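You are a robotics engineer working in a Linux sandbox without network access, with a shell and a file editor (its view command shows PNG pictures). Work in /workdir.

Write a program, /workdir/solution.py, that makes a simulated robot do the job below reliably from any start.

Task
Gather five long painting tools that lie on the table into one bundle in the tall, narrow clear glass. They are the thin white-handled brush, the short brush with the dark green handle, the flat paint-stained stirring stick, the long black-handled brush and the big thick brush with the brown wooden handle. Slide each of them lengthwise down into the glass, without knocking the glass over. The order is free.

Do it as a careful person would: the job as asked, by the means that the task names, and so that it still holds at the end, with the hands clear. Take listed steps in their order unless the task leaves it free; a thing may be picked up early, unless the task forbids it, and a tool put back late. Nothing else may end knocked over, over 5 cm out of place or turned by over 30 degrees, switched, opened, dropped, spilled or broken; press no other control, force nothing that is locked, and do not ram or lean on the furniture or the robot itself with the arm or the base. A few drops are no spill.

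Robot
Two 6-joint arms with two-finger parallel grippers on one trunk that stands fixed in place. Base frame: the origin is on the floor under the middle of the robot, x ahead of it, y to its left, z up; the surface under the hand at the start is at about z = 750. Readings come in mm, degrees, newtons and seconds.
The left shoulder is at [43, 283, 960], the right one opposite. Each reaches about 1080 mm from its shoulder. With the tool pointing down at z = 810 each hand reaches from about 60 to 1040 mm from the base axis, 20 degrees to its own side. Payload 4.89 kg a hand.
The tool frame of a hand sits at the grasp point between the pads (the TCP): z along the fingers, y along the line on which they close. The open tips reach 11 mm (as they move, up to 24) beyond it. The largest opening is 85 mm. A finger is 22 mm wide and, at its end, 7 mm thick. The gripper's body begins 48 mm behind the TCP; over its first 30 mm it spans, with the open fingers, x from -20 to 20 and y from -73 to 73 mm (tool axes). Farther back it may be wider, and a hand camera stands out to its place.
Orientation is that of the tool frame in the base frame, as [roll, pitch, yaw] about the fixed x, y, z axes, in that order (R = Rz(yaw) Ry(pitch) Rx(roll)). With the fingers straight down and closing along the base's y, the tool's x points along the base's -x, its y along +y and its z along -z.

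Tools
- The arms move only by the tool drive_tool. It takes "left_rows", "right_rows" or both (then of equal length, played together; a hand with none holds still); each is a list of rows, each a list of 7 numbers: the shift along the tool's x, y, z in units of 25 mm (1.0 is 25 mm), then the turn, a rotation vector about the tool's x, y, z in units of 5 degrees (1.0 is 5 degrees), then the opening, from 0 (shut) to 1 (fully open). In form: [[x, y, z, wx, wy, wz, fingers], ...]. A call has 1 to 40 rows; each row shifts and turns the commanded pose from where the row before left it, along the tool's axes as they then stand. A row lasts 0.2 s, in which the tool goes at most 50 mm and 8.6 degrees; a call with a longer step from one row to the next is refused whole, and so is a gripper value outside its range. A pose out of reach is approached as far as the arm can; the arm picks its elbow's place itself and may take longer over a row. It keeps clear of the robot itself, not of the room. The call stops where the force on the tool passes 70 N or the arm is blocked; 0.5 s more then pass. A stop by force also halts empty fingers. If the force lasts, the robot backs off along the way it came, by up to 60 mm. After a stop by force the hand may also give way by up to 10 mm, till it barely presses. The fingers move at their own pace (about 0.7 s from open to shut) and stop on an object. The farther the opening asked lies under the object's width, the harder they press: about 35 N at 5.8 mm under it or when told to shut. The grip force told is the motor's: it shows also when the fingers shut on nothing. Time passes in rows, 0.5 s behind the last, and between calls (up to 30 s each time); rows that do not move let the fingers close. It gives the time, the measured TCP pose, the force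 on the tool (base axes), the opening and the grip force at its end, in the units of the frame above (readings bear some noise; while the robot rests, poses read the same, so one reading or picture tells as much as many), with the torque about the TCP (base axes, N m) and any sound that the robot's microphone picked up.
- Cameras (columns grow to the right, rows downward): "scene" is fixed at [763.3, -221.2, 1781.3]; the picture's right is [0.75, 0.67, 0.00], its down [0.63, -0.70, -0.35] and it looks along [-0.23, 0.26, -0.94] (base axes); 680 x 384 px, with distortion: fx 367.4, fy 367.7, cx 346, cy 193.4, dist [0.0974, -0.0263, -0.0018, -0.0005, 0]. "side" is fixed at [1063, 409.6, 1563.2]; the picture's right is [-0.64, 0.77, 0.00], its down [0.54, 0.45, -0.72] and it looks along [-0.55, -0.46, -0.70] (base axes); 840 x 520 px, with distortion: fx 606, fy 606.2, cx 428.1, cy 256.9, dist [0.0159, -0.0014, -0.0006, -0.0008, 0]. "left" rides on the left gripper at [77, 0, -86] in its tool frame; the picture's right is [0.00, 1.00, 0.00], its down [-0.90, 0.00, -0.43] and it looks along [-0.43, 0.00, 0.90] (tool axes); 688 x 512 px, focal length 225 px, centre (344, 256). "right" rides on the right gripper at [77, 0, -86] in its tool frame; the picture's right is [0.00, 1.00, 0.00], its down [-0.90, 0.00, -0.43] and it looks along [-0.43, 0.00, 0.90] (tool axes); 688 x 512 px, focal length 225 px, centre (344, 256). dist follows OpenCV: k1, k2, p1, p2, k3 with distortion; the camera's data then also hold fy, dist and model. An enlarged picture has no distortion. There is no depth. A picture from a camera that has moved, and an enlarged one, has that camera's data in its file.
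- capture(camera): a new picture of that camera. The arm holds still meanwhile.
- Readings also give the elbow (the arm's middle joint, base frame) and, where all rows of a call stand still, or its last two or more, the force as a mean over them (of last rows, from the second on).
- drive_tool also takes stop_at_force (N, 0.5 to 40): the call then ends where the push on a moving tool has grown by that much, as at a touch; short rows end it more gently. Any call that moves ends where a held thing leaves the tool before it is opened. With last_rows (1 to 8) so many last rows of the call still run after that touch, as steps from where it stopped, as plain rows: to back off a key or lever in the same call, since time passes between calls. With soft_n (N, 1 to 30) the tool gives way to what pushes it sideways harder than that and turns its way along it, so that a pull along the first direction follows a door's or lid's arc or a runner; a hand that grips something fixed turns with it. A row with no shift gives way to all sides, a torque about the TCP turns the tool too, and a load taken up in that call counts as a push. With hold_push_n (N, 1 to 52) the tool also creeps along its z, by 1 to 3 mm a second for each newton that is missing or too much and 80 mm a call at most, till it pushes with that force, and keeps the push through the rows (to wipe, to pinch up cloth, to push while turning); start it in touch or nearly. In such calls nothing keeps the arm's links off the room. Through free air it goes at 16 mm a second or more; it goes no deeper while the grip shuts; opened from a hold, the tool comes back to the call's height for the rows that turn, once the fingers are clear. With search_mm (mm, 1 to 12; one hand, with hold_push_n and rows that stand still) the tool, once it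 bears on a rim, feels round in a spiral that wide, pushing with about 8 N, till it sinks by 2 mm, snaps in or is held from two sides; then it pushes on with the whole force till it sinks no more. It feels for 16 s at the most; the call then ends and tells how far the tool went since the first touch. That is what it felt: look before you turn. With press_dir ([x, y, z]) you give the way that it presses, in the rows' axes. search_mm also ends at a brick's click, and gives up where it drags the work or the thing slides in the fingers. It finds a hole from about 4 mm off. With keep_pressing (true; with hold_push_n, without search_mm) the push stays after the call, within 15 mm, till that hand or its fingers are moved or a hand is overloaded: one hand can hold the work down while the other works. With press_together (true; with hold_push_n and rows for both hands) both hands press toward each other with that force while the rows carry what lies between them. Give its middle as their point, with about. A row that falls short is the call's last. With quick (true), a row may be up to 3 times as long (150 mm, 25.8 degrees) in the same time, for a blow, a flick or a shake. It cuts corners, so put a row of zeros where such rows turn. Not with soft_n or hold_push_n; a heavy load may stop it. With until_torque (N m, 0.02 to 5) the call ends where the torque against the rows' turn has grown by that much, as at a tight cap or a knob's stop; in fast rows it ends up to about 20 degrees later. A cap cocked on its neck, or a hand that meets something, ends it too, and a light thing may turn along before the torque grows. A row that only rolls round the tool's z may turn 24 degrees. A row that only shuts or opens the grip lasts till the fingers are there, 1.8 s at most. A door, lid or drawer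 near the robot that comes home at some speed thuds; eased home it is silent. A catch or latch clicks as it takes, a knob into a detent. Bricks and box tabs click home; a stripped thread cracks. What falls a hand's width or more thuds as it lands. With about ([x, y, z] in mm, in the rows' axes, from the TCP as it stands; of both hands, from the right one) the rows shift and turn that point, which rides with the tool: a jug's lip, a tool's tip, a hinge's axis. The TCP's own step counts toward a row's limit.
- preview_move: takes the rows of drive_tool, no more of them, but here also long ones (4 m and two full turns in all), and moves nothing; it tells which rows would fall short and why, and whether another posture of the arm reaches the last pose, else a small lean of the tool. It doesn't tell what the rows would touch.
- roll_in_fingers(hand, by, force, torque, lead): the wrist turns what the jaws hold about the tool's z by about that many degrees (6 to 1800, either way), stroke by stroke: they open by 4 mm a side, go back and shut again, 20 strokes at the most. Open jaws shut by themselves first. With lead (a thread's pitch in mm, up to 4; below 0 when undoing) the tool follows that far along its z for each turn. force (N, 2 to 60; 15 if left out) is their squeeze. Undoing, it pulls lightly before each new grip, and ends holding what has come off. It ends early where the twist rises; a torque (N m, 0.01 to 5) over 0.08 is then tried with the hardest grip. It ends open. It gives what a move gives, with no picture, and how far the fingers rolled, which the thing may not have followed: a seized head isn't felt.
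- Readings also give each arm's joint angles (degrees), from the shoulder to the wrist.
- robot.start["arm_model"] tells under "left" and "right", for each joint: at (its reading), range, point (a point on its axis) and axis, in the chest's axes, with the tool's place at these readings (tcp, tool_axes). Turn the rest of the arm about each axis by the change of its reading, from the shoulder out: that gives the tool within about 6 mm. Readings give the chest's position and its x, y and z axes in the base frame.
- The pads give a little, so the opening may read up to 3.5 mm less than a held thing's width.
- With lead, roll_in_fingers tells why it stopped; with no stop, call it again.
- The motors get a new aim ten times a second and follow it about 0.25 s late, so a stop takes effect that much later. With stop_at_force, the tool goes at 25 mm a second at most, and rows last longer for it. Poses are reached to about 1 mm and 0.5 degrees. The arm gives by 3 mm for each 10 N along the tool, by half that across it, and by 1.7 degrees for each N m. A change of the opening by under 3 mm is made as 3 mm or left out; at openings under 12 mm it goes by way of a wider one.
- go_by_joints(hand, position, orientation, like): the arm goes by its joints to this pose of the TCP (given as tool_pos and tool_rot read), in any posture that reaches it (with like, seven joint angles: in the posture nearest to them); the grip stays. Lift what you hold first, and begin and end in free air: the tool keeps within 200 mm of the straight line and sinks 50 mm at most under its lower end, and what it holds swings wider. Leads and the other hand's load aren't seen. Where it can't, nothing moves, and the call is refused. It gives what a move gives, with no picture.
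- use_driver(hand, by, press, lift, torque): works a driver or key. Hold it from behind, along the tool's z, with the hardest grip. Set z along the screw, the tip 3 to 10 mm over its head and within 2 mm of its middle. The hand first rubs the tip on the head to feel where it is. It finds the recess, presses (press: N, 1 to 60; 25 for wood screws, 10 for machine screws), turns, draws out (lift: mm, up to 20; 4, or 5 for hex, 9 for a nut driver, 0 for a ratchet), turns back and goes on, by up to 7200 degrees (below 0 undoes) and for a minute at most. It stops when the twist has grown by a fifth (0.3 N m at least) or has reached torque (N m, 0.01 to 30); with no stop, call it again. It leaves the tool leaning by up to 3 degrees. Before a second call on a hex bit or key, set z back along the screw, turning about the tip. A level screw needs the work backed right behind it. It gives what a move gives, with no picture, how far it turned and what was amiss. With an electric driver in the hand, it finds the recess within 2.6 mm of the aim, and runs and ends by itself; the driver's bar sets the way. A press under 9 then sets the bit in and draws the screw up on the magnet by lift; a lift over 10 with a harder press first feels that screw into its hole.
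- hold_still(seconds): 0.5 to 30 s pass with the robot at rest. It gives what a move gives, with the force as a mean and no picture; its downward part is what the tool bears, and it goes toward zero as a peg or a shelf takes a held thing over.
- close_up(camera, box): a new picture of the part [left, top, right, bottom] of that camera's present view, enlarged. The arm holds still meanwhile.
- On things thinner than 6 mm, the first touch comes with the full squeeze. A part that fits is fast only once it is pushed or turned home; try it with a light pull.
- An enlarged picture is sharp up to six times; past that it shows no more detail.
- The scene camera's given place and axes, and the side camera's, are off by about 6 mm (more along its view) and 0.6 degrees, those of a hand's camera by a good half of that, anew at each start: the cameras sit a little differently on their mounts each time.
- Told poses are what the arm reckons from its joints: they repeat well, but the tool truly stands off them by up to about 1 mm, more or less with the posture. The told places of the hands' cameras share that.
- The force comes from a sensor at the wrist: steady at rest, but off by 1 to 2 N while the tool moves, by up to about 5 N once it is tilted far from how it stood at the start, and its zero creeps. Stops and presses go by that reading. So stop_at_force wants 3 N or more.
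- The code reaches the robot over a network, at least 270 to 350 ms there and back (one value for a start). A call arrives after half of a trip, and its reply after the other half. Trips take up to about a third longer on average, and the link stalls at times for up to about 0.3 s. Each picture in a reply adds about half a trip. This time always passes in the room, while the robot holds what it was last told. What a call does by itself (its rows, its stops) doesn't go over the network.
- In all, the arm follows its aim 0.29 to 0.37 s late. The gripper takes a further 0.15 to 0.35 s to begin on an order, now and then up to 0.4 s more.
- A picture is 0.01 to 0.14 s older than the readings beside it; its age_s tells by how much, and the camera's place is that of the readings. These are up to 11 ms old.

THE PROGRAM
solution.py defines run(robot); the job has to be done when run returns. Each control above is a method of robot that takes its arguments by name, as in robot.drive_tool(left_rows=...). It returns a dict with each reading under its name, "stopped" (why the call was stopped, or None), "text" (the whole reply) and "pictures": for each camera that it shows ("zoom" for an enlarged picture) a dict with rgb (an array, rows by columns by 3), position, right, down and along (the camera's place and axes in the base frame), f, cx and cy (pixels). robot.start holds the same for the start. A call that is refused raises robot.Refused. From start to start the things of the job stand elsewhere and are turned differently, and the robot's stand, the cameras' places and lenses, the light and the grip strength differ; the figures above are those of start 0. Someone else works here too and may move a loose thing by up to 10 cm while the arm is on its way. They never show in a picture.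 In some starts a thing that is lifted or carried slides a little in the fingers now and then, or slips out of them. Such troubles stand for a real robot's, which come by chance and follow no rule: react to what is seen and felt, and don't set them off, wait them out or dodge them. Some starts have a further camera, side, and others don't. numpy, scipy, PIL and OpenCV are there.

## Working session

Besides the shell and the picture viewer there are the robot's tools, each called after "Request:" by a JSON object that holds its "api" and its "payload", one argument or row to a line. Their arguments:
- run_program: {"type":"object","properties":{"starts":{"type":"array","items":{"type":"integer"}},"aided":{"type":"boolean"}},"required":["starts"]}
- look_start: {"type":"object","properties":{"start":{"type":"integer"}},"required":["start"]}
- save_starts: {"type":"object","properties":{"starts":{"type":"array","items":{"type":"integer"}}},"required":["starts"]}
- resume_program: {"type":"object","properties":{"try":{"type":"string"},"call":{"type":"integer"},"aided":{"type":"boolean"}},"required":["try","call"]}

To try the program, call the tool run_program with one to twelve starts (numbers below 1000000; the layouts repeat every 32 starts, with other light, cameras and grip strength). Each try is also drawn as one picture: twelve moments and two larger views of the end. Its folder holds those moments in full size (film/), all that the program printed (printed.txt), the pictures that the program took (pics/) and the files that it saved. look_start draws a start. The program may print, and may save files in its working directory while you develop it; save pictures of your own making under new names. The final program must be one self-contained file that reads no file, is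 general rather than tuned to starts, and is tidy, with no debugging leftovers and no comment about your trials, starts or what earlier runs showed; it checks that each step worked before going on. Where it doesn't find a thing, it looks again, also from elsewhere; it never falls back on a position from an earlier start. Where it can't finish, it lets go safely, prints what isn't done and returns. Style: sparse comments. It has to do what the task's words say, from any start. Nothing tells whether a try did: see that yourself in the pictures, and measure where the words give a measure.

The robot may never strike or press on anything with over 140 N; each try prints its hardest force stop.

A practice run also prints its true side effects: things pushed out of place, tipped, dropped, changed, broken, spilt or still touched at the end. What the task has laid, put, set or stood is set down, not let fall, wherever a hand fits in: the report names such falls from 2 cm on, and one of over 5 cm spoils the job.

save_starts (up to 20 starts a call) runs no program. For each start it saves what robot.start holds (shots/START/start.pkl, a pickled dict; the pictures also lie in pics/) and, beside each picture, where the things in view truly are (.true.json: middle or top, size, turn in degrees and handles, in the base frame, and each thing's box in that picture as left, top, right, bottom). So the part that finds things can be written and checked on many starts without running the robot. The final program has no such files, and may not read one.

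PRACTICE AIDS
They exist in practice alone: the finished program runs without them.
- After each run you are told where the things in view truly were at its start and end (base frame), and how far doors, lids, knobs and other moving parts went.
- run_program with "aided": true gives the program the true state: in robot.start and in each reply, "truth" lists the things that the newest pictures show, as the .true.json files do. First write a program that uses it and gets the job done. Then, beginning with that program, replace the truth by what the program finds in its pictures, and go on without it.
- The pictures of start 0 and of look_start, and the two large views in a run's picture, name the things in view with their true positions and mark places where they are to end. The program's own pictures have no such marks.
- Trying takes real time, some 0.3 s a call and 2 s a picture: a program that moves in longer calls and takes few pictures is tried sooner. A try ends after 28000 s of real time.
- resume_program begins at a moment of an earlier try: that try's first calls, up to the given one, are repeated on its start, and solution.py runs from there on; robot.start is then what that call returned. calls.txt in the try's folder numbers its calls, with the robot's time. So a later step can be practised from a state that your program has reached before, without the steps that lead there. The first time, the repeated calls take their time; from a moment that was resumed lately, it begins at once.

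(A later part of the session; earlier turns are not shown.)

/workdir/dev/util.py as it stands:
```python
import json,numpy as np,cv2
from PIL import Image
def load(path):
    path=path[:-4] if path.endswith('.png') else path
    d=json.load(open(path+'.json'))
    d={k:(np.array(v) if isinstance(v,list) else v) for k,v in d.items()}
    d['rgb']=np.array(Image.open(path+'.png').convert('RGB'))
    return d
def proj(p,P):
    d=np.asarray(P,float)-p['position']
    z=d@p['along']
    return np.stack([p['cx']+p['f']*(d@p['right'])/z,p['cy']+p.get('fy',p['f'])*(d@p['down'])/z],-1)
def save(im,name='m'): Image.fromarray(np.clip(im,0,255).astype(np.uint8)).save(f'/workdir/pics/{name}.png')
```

View /workdir/pics/m.png

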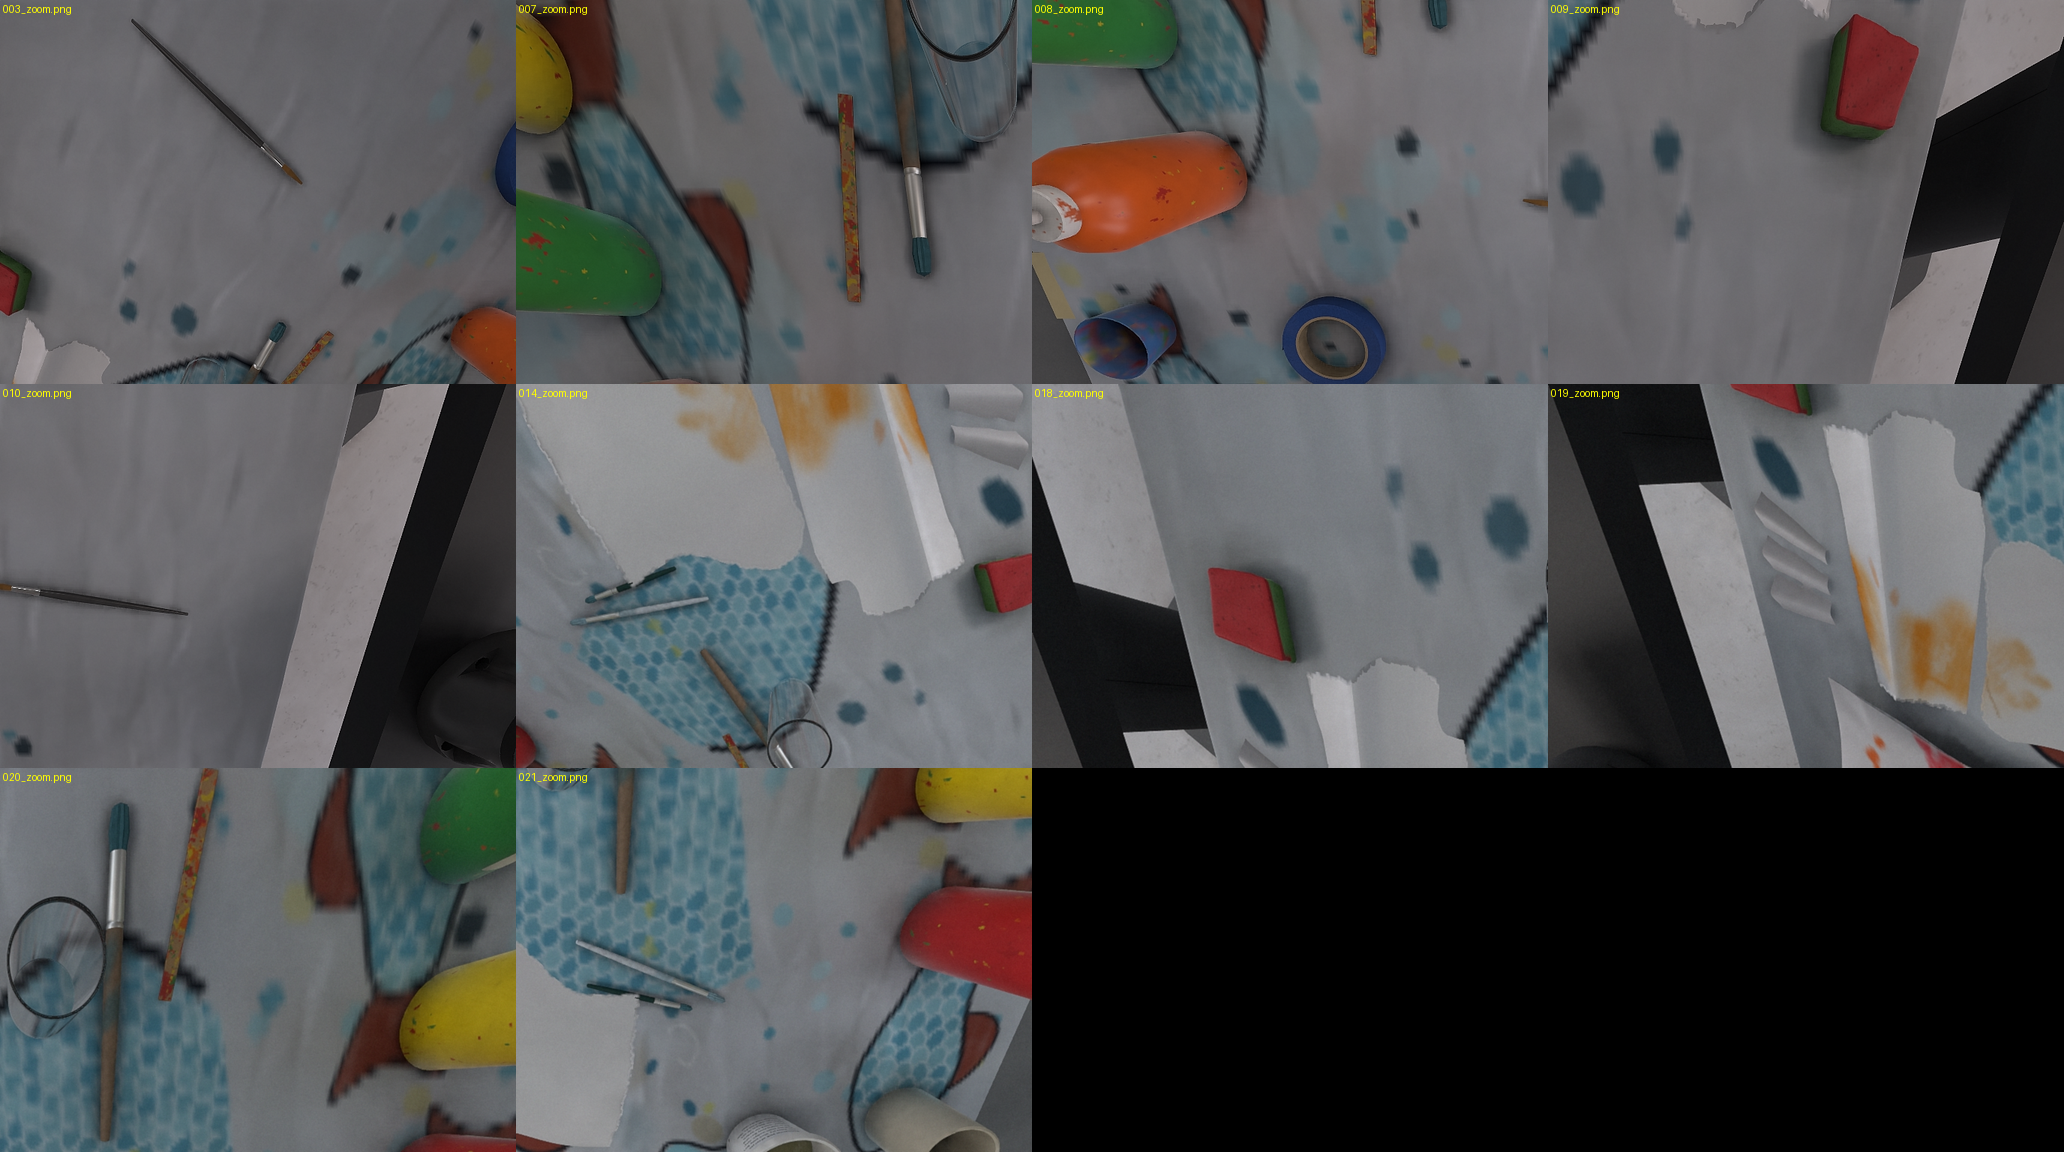

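```bash
cd /workdir/dev; cat > p0_head.py <<'E'
"""Stands five painting tools, handle first, in a tall glass.

One hand picks a tool up near its head and slides it into the glass. The other hand's camera
watches from the side and measures the rim and the way the tool sits in the fingers.
Lengths are in mm, angles in degrees, poses are (position, rotation matrix) in the base frame.
"""
from collections import namedtuple
from itertools import combinations, product

import cv2
import numpy as np
from scipy.optimize import least_squares
from scipy.spatial.distance import cdist
from scipy.spatial.transform import Rotation

X, Y, UP = np.eye(3)
TABLE = 750.0
AREA = (130, 1090, -440, 620)

RIM, GLASS_FLOOR = TABLE + 150, TABLE + 14
GLASS_OUTER, GLASS_INNER = 32.0, 28.0
BOTTLE_TOP = TABLE + 270

CAMERA_AT = np.array([77.0, 0.0, -86.0])
CAMERA_AXES = np.array([[0, -0.9026, -0.4305], [1, 0, 0], [0, -0.4305, 0.9026]])
FOCAL, WIDTH, HEIGHT, CLEAR_ROWS = 225.3, 688, 512, 282
FINGER_TIP, FINGER_HALF, MAX_OPENING = 24.5, 11.0, 85.0


def unit(v):
    return v / np.linalg.norm(v)


def turn(axis, degrees):
    return Rotation.from_rotvec(np.radians(degrees) * np.asarray(axis, float)).as_matrix()


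def heading(degrees):
    return np.array([np.cos(np.radians(degrees)), np.sin(np.radians(degrees)), 0.0])


def bearing(v):
    return np.degrees(np.arctan2(v[1], v[0]))


def wrap(degrees):
    return (degrees + 180) % 360 - 180


def at_height(p, z):
    return np.array([p[0], p[1], z])


def frame(z, x_hint):
    x = unit(x_hint - z * (x_hint @ z))
    return np.column_stack([x, np.cross(z, x), z])

E
cat > p1_view.py <<'E'

# ---------------------------------------------------------------- pictures

class Camera:
    """A hand camera's colour balance and its true seat on the mount."""

    def __init__(self):
        self.seat = np.zeros(6)
        self.gain = np.ones(3)


class Shot:
    """Pictures that one camera took from one pose."""

    def __init__(self, camera, pictures):
        self.camera, self.pictures = camera, pictures
        first = pictures[0]
        self.told = (np.array(first["position"], float),
                     np.column_stack([first["right"], first["down"], first["along"]]))

    def pose(self, seat=None):
        seat = self.camera.seat if seat is None else seat
        p, R = self.told
        return p + R @ seat[:3], R @ turn(seat[3:], 1)

    def rays(self, points):
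        p, R = self.pose()
        return (points - p) @ R

    def sample(self, points):
        """Colours at a grid of points, with the tablecloth's grey as 1, and where they are seen."""
        ray = self.rays(points).astype(np.float32)
        depth = np.maximum(ray[..., 2], 1)
        u, v = ray[..., 0] / depth, ray[..., 1] / depth
        clear = (depth > 1) & (v < (CLEAR_ROWS - HEIGHT / 2) / FOCAL)
        image = np.ones(u.shape + (3,), np.float32)
        seen = np.zeros(u.shape, bool)
        for picture in self.pictures:
            rgb = picture["rgb"]
            col = np.float32(picture["f"] * u + picture["cx"] - 0.5)
            row = np.float32(picture["f"] * v + picture["cy"] - 0.5)
            inside = clear & (abs(col - rgb.shape[1] / 2) < rgb.shape[1] / 2 - 2) \
                & (abs(row - rgb.shape[0] / 2) < rgb.shape[0] / 2 - 2)
            if inside.any():
                colours = cv2.remap(np.float32(rgb), col, row, cv2.INTER_LINEAR)
                image[inside] = colours[inside] * self.camera.gain
                seen |= inside
        return image, seen


class Plane:
    """A grid of points in a plane, on which shots are seen true to scale."""

    def __init__(self, centre, half_size, step, across=X, down=Y):
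        self.step, self.across, self.down = step, across, down
        counts = [int(half / step) for half in half_size]
        self.origin = centre - step * (counts[0] * across + counts[1] * down)
        self.shape = (2 * counts[1] + 1, 2 * counts[0] + 1)

    @classmethod
    def table(cls, z, step):
        x0, x1, y0, y1 = AREA
        return cls(np.array([(x0 + x1) / 2, (y0 + y1) / 2, z]), ((x1 - x0) / 2, (y1 - y0) / 2), step)

    def point(self, col, row):
        return self.origin + self.step * (np.multiply.outer(col, self.across)
                                          + np.multiply.outer(row, self.down))

    def points(self):
        return self.point(*np.meshgrid(np.arange(self.shape[1]), np.arange(self.shape[0])))


def mosaic(shots, plane):
    points = plane.points()
    image, seen = shots[0].sample(points)
    for shot in shots[1:]:
        more, also = shot.sample(points)
        image[~seen] = more[~seen]
        seen |= also
    return image, seen


def shrink(mask, pixels):
    return cv2.erode(np.uint8(mask), np.ones((2 * pixels + 1,) * 2, np.uint8), borderValue=0) > 0


def blur(image, sigma):
    return cv2.GaussianBlur(image, (0, 0), sigma)


def peak(score):
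    """Column and row of a score map's highest point, finer than its grid."""
    row, col = np.unravel_index(np.argmax(score), score.shape)

    def vertex(line, i):
        if not 0 < i < len(line) - 1:
            return float(i)
        a, b, c = line[i - 1:i + 2]
        return i + (a - c) / (2 * min(a - 2 * b + c, -1e-9))

    return vertex(score[row], col), vertex(score[:, col], row)


def balance(camera, shot):
    image, seen = shot.sample(Plane.table(TABLE, 4.0).points())
    colours = image[seen]
    grey = colours[np.ptp(colours, axis=1) < 0.2 * colours.mean(axis=1)]
    camera.gain = camera.gain / np.median(grey, axis=0)


def table_matches(a, b, plane, half=14, reach=13):
    """Spots of the table's pattern, as the rays on which two shots see them."""
    views = []
    for shot in (a, b):
        image, seen = shot.sample(plane.points())
        grey = np.log(image.mean(axis=2) + 0.1)
        views.append((blur(grey, 1.2) - blur(grey, 8), seen))
    (first, seen_a), (second, seen_b) = views
    usable = shrink(seen_a, half + 4) & shrink(seen_b, half + reach)
    corners = cv2.goodFeaturesToTrack(first, 150, 0.01, 12, mask=np.uint8(usable), blockSize=11)
    pairs = []
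    for col, row in [] if corners is None else corners[:, 0].astype(int):
        window = lambda im, r: im[row - r:row + r + 1, col - r:col + r + 1]
        score = cv2.matchTemplate(window(second, half + reach), window(first, half), cv2.TM_CCOEFF_NORMED)
        if score.max() > 0.85:
            dx, dy = peak(score)
            pairs.append((plane.point(col, row), plane.point(col + dx - reach, row + dy - reach)))
    pairs = np.reshape(pairs, (-1, 2, 3))
    return a.rays(pairs[:, 0]), b.rays(pairs[:, 1])


def calibrate(cameras, shots):
    """Finds the seats at which all shots agree on where the table's pattern lies."""
    plane = Plane.table(TABLE, 1.5)
    matches = [(a, b, *table_matches(a, b, plane)) for a, b in combinations(shots, 2)]
    spread = np.tile([3, 3, 3, 0.35, 0.35, 0.35], len(cameras))

    def on_table(shot, rays, seats):
        p, R = shot.pose(seats.reshape(-1, 6)[cameras.index(shot.camera)])
        d = rays @ R.T
        return p[:2] + d[:, :2] * (TABLE - p[2]) / d[:, 2:]

    def misfit(seats):
        gaps = [on_table(a, ra, seats) - on_table(b, rb, seats) for a, b, ra, rb in matches]
        return np.concatenate([np.vstack(gaps).ravel(), 0.5 * seats / spread])

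    seats = np.zeros(len(spread))
    for scale in (3.0, 1.0, 0.5):
        seats = least_squares(misfit, seats, loss="cauchy", f_scale=scale, x_scale=spread).x
    for camera, seat in zip(cameras, seats.reshape(-1, 6)):
        camera.seat = seat

E
cat > data.py <<'E'
import glob,json,os,time,sys
import numpy as np,cv2
from util import load,save
np.set_printoptions(precision=2,suppress=True,linewidth=160)
def truth(n):
    th={}
    for f in glob.glob(f'/workdir/shots/{n%32}/pics/*.true.json'):
        for t in json.load(open(f))['things']: th[t['name']]=t
    return th
def src(*names):
    return ''.join(open(f'/workdir/dev/{n}.py').read() for n in names)
SURV=[0,2,3,6,11,13,15,18,20,22,23,27]
E
cat > t_cal.py <<'E'
from data import *
exec(src('p0_head','p1_view'))
import pickle
res={}
for n in SURV:
    d=f'/workdir/runs/007_start{n}/pics/'
    z=[load(f) for f in sorted(glob.glob(d+'*zoom.png'))]
    L,R=Camera(),Camera()
    shots=[Shot(L,[load(d+'000_left')]),Shot(L,z[:1]),Shot(L,z[1:5]),Shot(R,[load(d+'000_right')]),Shot(R,z[5:6]),Shot(R,z[6:10])]
    balance(L,shots[2]);balance(R,shots[5])
    t=time.time()
    calibrate([L,R],shots)
    s1=np.r_[L.seat,R.seat]
    calibrate([L,R],shots)
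    pl=Plane.table(TABLE,1.5); e=[];cnt=[]
    for a,b in combinations(shots,2):
        ra,rb=table_matches(a,b,pl); cnt.append(len(ra))
        pa=ra@a.pose()[1].T+a.pose()[0]; pb=rb@b.pose()[1].T+b.pose()[0]; e+=list(np.linalg.norm(pa-pb,axis=1))
    print(n,L.seat,R.seat,'d',np.abs(s1-np.r_[L.seat,R.seat]).max().round(2),np.percentile(e,[25,50,75]),sum(cnt),1/L.gain,1/R.gain,round(time.time()-t))
    res[n]=(L.seat,L.gain,R.seat,R.gain)
    if n==22:
        save(np.hstack([mosaic([shots[2],shots[5]],Plane.table(753,1))[0],mosaic([shots[5],shots[2]],Plane.table(900,1))[0]])*140)
pickle.dump(res,open('cal.pkl','wb'))
E
python3 t_cal.py
```

```text
0 [ 3.81 -1.27 -3.23  0.11 -0.36  0.55] [ 2.42  1.48 -5.14 -0.    0.12 -0.15] d 0.25 [0.48 0.94 1.7 ] 824 [118.25 119.5  122.88] [114.62 113.79 116.  ] 19
2 [ 1.52  2.02  1.64 -0.18 -0.11 -0.11] [ 1.7   3.53 -0.76 -0.4  -0.11  0.12] d 0.04 [0.31 0.63 1.32] 864 [118.72 119.43 125.83] [120.5  123.96 129.05] 15
3 [ 1.87 -1.63  1.52 -0.24  0.23 -0.01] [-0.04  0.77  2.69 -0.46  0.    0.21] d 0.53 [0.37 0.67 1.17] 728 [134.79 137.56 141.55] [125.17 124.37 128.65] 13
6 [ 1.28 -0.74 -3.04  0.27 -0.41  0.03] [ 0.11 -1.42 -3.18 -0.06 -0.11  0.49] d 0.26 [0.32 0.69 1.58] 800 [114.09 112.98 114.52] [126.72 130.85 135.57] 13
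11 [-1.03  2.47  5.08  0.05 -0.45 -0.39] [ 0.41  0.08 -6.97  0.01 -0.12 -0.25] d 1.39 [0.34 0.7  1.39] 857 [118.87 120.5  124.12] [123.23 123.   127.5 ] 14
13 [ 1.64 -4.76 -4.59 -0.64  0.29 -0.19] [ 0.74 -0.6  -2.01 -0.31  0.01 -0.33] d 0.52 [0.4  0.87 1.82] 794 [113.02 113.19 119.58] [121.08 125.23 133.8 ] 13
15 [-0.27  2.26  5.83 -0.1  -0.03  0.04] [ 2.49  0.29 -3.11 -0.01  0.07  0.22] d 0.54 [0.3  0.64 1.49] 834 [100.92 101.27 101.09] [113.08 110.93 112.31] 14
18 [ 3.7  -3.67  7.02  0.06 -0.32  0.15] [ 0.88 -4.48 13.15 -0.05 -0.45 -0.02] d 0.36 [0.31 0.78 1.63] 756 [101.79 103.   107.83] [125.81 126.25 132.23] 15
20 [ 1.04 -4.25  0.29 -0.03 -0.3   0.19] [-0.26  0.61 -4.58 -0.07  0.15  0.02] d 0.28 [0.41 0.74 1.37] 624 [139.   144.92 154.  ] [135.29 142.49 150.28] 13
22 [ 2.2  -4.59  2.38 -0.09  0.14  0.41] [-1.25 -3.47  2.69 -0.53 -0.04  0.36] d 0.28 [0.39 0.84 1.51] 565 [104.   103.58 107.  ] [115.17 118.18 122.  ] 12
23 [ 0.53 -2.02 13.18 -0.13 -0.38 -0.42] [ 3.36  2.86  0.52 -0.15 -0.29 -0.21] d 0.29 [0.4  0.76 1.6 ] 788 [130.44 134.   143.78] [124.02 124.71 128.99] 13
27 [ 2.53 -5.19  2.07 -0.11  0.14 -0.05] [ 1.86 -0.2  -3.75 -0.46 -0.27  0.19] d 0.62 [0.36 0.81 1.62] 816 [116.21 111.07 111.95] [120.19 117.9  120.47] 13
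```

View /workdir/pics/m.png

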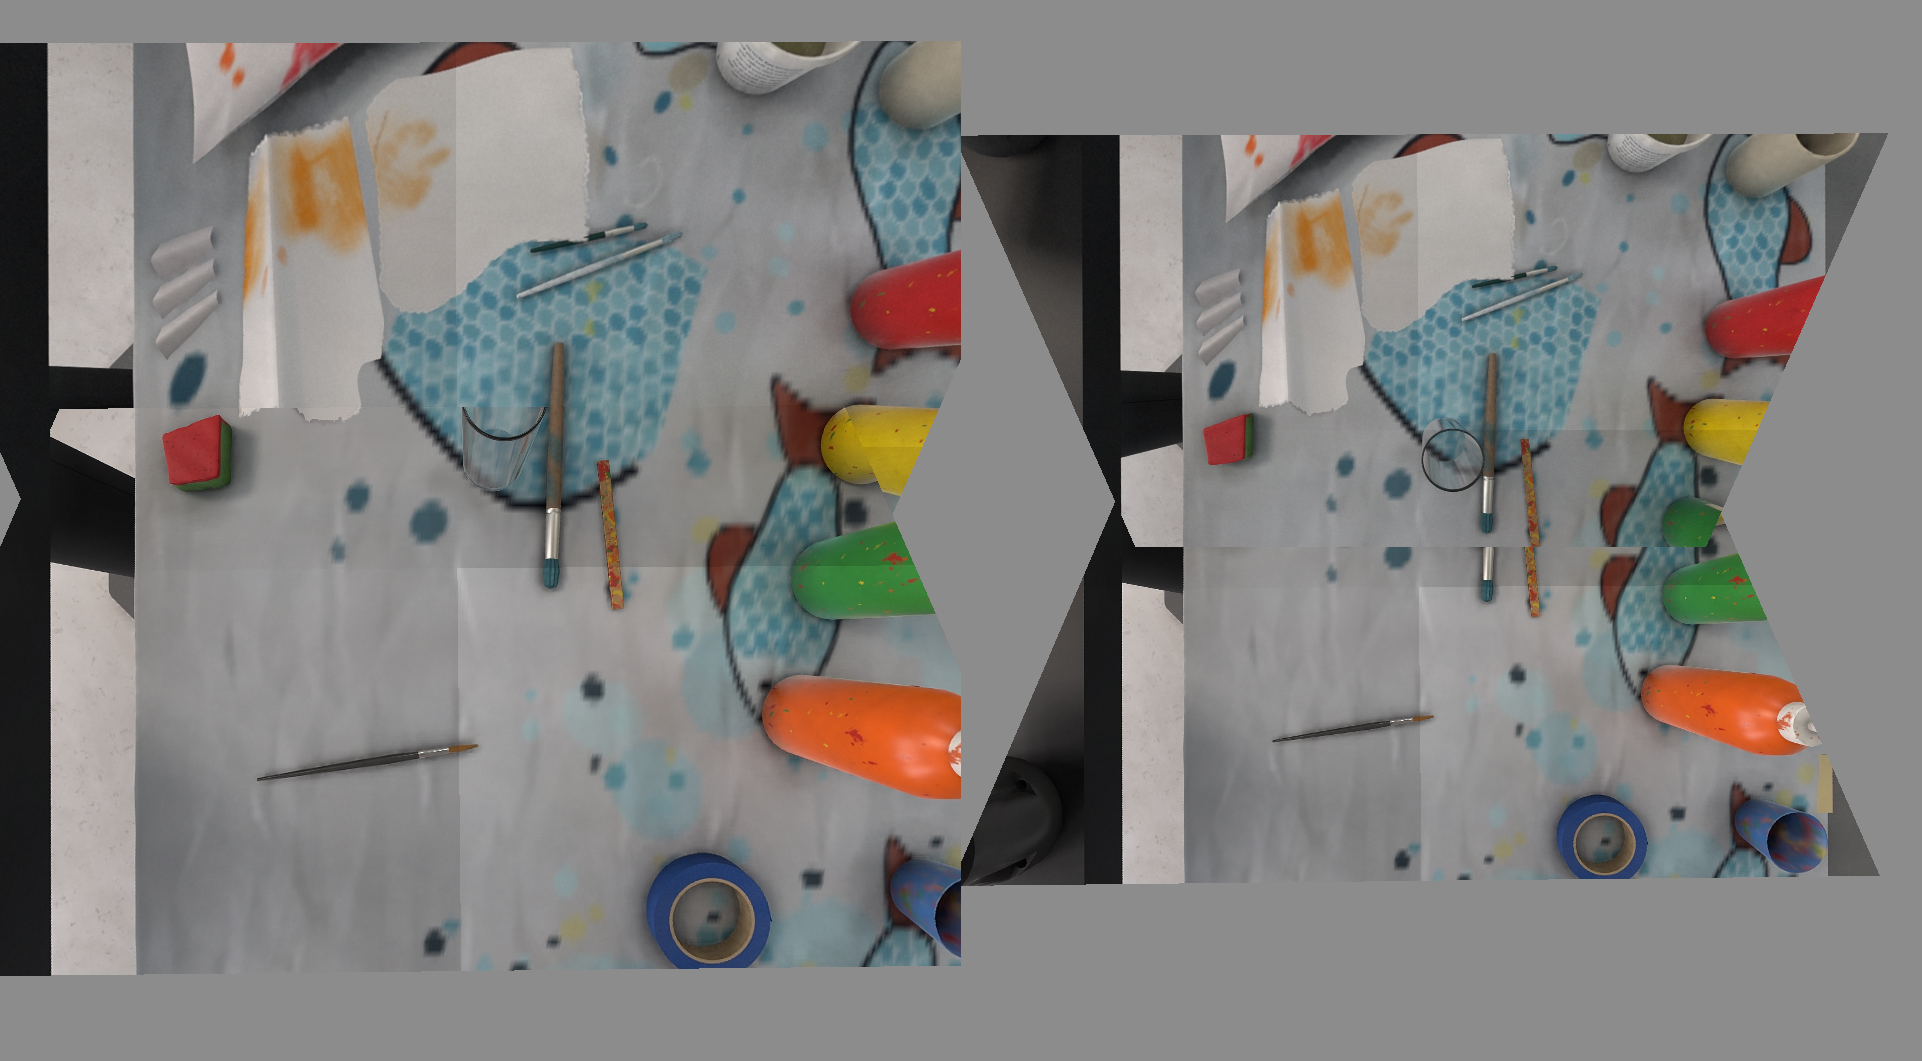

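```bash
cd /workdir/dev; cat > t_cal2.py <<'E'
from data import *
exec(src('p0_head','p1_view'))
import pickle
res=pickle.load(open('cal.pkl','rb'))
for n in [0,11,18,23,15,22]:
    d=f'/workdir/runs/007_start{n}/pics/'
    z=[load(f) for f in sorted(glob.glob(d+'*zoom.png'))]
    L,R=Camera(),Camera(); L.seat,L.gain,R.seat,R.gain=res[n]
    shots=[Shot(L,[load(d+'000_left')]),Shot(L,z[:1]),Shot(L,z[1:5]),Shot(R,[load(d+'000_right')]),Shot(R,z[5:6]),Shot(R,z[6:10])]
    pl=Plane.table(TABLE,1.5)
    M=[(a,b,*table_matches(a,b,pl)) for a,b in combinations(shots,2)]
    cams=[L,R]
    def on(shot,rays,x):
        i=cams.index(shot.camera); s=x[6*i:6*i+6]; e=x[12:]
        uv=rays[:,:2]/rays[:,2:]
        if shot.pictures[0]['f']<230: uv=uv+e[4:6]/225
        uv=uv*(1+e[i]/100+e[2+i]/100*(uv**2).sum(1,keepdims=True))
        p,Rm=shot.pose(s); dd=np.c_[uv,np.ones(len(uv))]@Rm.T
        return p[:2]+dd[:,:2]*(TABLE+e[6]-p[2])/dd[:,2:]
    for mask in ([0]*7,[1,1,0,0,0,0,0],[0,0,0,0,1,1,0],[1,1,1,1,1,1,0]):
        m=np.r_[np.ones(12),mask]
        f=lambda x:np.concatenate([(on(a,ra,x*m)-on(b,rb,x*m)).ravel() for a,b,ra,rb in M]+[x*.02])
        r=least_squares(f,np.r_[L.seat,R.seat,np.zeros(7)],loss='cauchy',f_scale=.5)
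        print(n,round(r.cost),r.x[:3],r.x[6:9],r.x[12:18],np.median(abs(r.fun)).round(2))
E
python3 t_cal2.py
```

```text
0 237 [ 3.85 -1.27 -3.15] [ 2.51  1.63 -5.18] [0. 0. 0. 0. 0. 0.] 0.45
0 235 [ 3.23 -0.31  2.18] [ 2.55  1.28 -4.19] [1.18 0.17 0.   0.   0.   0.  ] 0.46
0 229 [ 3.3  -0.15 -2.69] [ 1.69  0.97 -5.12] [-0.    0.   -0.    0.   -0.27  0.09] 0.45
0 225 [2.57 0.51 3.57] [ 2.17 -0.09 -3.64] [ 1.41  0.2   0.07  0.23 -0.23  0.08] 0.45
11 201 [-1.87  2.27  4.78] [ 0.42 -0.08 -6.97] [0. 0. 0. 0. 0. 0.] 0.36
11 201 [-1.91  2.39  5.79] [ 0.48 -0.02 -6.56] [0.21 0.09 0.   0.   0.   0.  ] 0.35
11 195 [-2.29  1.41  5.05] [-0.06  0.33 -6.3 ] [ 0.    0.   -0.    0.    0.    0.24] 0.33
11 188 [0.54 5.17 1.12] [-0.28  1.34 -5.23] [-0.75  0.14 -0.93 -0.12  0.09  0.34] 0.34
18 221 [ 3.78 -3.63  7.01] [ 0.95 -4.55 13.14] [0. 0. 0. 0. 0. 0.] 0.35
18 219 [ 3.45 -3.3   9.96] [ 1.13 -4.57 14.06] [0.67 0.19 0.   0.   0.   0.  ] 0.36
18 218 [ 3.64 -3.36  7.3 ] [ 0.06 -4.79 13.43] [ 0.   -0.    0.   -0.   -0.19  0.05] 0.35
18 216 [ 3.15 -2.93 11.2 ] [ 0.31 -4.84 14.84] [ 0.83  0.21  0.03  0.11 -0.15  0.09] 0.36
23 213 [ 0.46 -2.09 13.1 ] [3.41 2.8  0.5 ] [0. 0. 0. 0. 0. 0.] 0.39
23 210 [ 0.47 -2.56 12.62] [3.9  3.18 3.86] [-0.1   0.77  0.    0.    0.    0.  ] 0.38
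23 203 [-0.01 -1.86 13.05] [1.96 2.05 0.81] [ 0.   -0.   -0.    0.   -0.33  0.06] 0.39
23 199 [-1.63 -3.67 13.79] [2.64 2.01 2.42] [ 0.1   0.4   0.45  0.11 -0.28  0.01] 0.36
15 219 [-0.3   2.21  5.84] [ 2.49  0.29 -3.13] [0. 0. 0. 0. 0. 0.] 0.34
15 217 [-0.56  2.67  8.85] [ 2.51  0.39 -1.79] [0.65 0.28 0.   0.   0.   0.  ] 0.33
15 215 [-0.31  2.05  5.47] [ 2.39 -0.09 -3.66] [ 0.    0.    0.   -0.   -0.11 -0.12] 0.31
15 214 [-0.66  2.07  7.35] [ 2.5  -0.37 -1.87] [ 0.38  0.37  0.07  0.12 -0.11 -0.12] 0.31
22 147 [ 2.39 -4.62  2.47] [-1.29 -3.46  2.72] [0. 0. 0. 0. 0. 0.] 0.37
22 147 [ 2.5  -4.8   1.35] [-1.29 -3.46  2.34] [-0.25 -0.08  0.    0.    0.    0.  ] 0.37
22 145 [ 2.88 -5.2   2.06] [-0.97 -2.92  2.87] [ 0.   -0.    0.    0.    0.23 -0.05] 0.39
22 144 [ 3.38 -4.75 -1.67] [-0.97 -2.46  2.74] [-0.76 -0.03 -0.22 -0.08  0.24 -0.03] 0.38
```

```bash
cd /workdir/dev; python3 - <<'E'
s=open('p1_view.py').read()
a=s.index("        image = np.ones(u.shape"); b=s.index("class Plane")
s=s[:a]+'''        total = np.full(u.shape, 1e-6, np.float32)
        image = np.dstack([total] * 3)
        for picture in self.pictures:
            rgb = np.float32(picture["rgb"] * self.camera.gain)
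            rgb /= np.clip(np.median(greys(rgb[::4, ::4])), 0.75, 1.3)
            col = np.float32(picture["f"] * u + picture["cx"] - 0.5)
            row = np.float32(picture["f"] * v + picture["cy"] - 0.5)
            border = np.minimum(np.minimum(col, rgb.shape[1] - 1 - col), np.minimum(row, rgb.shape[0] - 1 - row))
            weight = clear * np.maximum(border - 1, 0)
            image += weight[..., None] * cv2.remap(rgb, col, row, cv2.INTER_LINEAR)
            total += weight
        return image / total[..., None], total > 0.5


'''+s[b:]
a=s.index("def balance"); b=s.index("def table_matches")
s=s[:a]+'''def greys(image):
    """The pixels that are neither coloured nor dark."""
    colours = image.reshape(-1, 3).astype(float)
    level = colours.mean(axis=1)
    plain = (np.ptp(colours, axis=1) < 0.2 * level) & (level > 0.6 * np.percentile(level, 80))
    return colours[plain] if plain.mean() > 0.02 else colours


def balance(camera, shot):
    camera.gain = 1 / np.median(np.vstack([greys(p["rgb"][::4, ::4]) for p in shot.pictures]), axis=0)


def tones(image):
    """Lightness, redness and yellowness on a log scale."""
    mix = np.float32([[1 / 3, 1 / 3, 1 / 3], [1, -1, 0], [0.5, 0.5, -1]])
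    return cv2.transform(np.log(np.float32(image) + 0.1) - np.float32(np.log(1.1)), mix)


'''+s[b:]
s=s.replace("grey = np.log(image.mean(axis=2) + 0.1)","grey = tones(image)[..., 0]")
open('p1_view.py','w').write(s)
E
cat >> data.py <<'E'
NAMES={'white':'white brush','green':'green brush','stick':'stirring stick','black':'art brush','wood':'big wooden brush'}
def survey(n,G):
    import pickle
    res=pickle.load(open('/workdir/dev/cal.pkl','rb'))
    d=f'/workdir/runs/007_start{n}/pics/'
    z=[load(f) for f in sorted(glob.glob(d+'*zoom.png'))]
    L,R=G['Camera'](),G['Camera'](); L.seat,_,R.seat,_=res[n]; Shot=G['Shot']
    shots=[Shot(L,[load(d+'000_left')]),Shot(L,z[:1]),Shot(L,z[1:5]),Shot(R,[load(d+'000_right')]),Shot(R,z[5:6]),Shot(R,z[6:10])]
    G['balance'](L,shots[2]);G['balance'](R,shots[5])
    return shots
E
cat > t_col.py <<'E'
from data import *
exec(src('p0_head','p1_view'))
parts={'white':[(10,85),(90,110),(116,153),(158,172)],'green':[(5,30),(62,74),(79,103),(108,117)],'stick':[(4,146)],'black':[(20,70),(70,160),(168,193),(198,214)],'wood':[(5,85),(90,165),(172,216),(221,243)]}
acc={}
for n in SURV:
    sh=survey(n,globals()); T=truth(n)
    for k,nm in NAMES.items():
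        t=T[nm]; b=heading(t['yaw']); L=t['size'][0]
        pl=Plane(np.array(t['centre']),(L/2,6),1,b,np.cross(UP,b))
        for s in (sh[1],sh[2],sh[4],sh[5]):
            im,seen=s.sample(pl.points())
            tn=cv2.blur(blur(tones(im),.8),(9,1))
            for pr in parts[k]:
                for x in range(pr[0]+3,pr[1]-2,4):
                    if seen[:,max(0,x-6):x+6].all(): acc.setdefault((k,pr),[]).append(tn[6,x])
for k,v in sorted(acc.items()):
    v=np.array(v); print(k,len(v),np.median(v,0),np.percentile(v,5,axis=0),np.percentile(v,95,axis=0))
E
python3 t_col.py
```

```text
('black', (20, 70)) 283 [-0.68  0.02  0.02] [-0.88 -0.1  -0.05] [-0.23  0.03  0.04]
('black', (70, 160)) 615 [-0.81  0.03  0.03] [-0.94 -0.01 -0.  ] [-0.47  0.04  0.06]
('black', (168, 193)) 157 [-0.08  0.02  0.05] [-0.31  0.    0.01] [0.16 0.04 0.07]
('black', (198, 214)) 100 [-0.68  0.31  0.63] [-0.88  0.26  0.46] [-0.52  0.33  0.71]
('green', (5, 30)) 120 [-1.07 -0.39 -0.15] [-1.15 -0.45 -0.22] [-0.92 -0.34 -0.12]
('green', (62, 74)) 48 [-1.11 -0.38 -0.12] [-1.2  -0.41 -0.15] [-0.96 -0.19 -0.06]
('green', (79, 103)) 120 [-0.09  0.01  0.06] [-0.28 -0.06 -0.01] [0.06 0.03 0.09]
('green', (108, 117)) 24 [-0.52 -0.31 -0.2 ] [-0.66 -0.36 -0.23] [-0.4  -0.21 -0.13]
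('stick', (4, 146)) 912 [-0.42  0.34  0.58] [-0.66  0.21  0.46] [-0.31  0.73  0.86]
('white', (10, 85)) 432 [ 0.05 -0.02 -0.01] [-0.07 -0.05 -0.04] [ 0.14 -0.01  0.  ]
('white', (90, 110)) 96 [-0.09 -0.09 -0.06] [-0.2  -0.1  -0.07] [ 0.01 -0.06 -0.04]
('white', (116, 153)) 192 [-0.04  0.01  0.05] [-0.25 -0.05 -0.  ] [0.11 0.02 0.08]
('white', (158, 172)) 72 [-0.26 -0.16 -0.11] [-0.36 -0.17 -0.13] [-0.16 -0.12 -0.08]
('wood', (5, 85)) 603 [-0.44  0.18  0.29] [-0.57  0.16  0.26] [-0.38  0.19  0.31]
('wood', (90, 165)) 570 [-0.49  0.05  0.15] [-0.59 -0.11 -0.  ] [-0.38  0.17  0.27]
('wood', (172, 216)) 319 [0.04 0.02 0.06] [-0.14  0.01  0.04] [0.22 0.04 0.1 ]
('wood', (221, 243)) 155 [-0.7  -0.41 -0.26] [-0.83 -0.44 -0.28] [-0.53 -0.37 -0.24]
```

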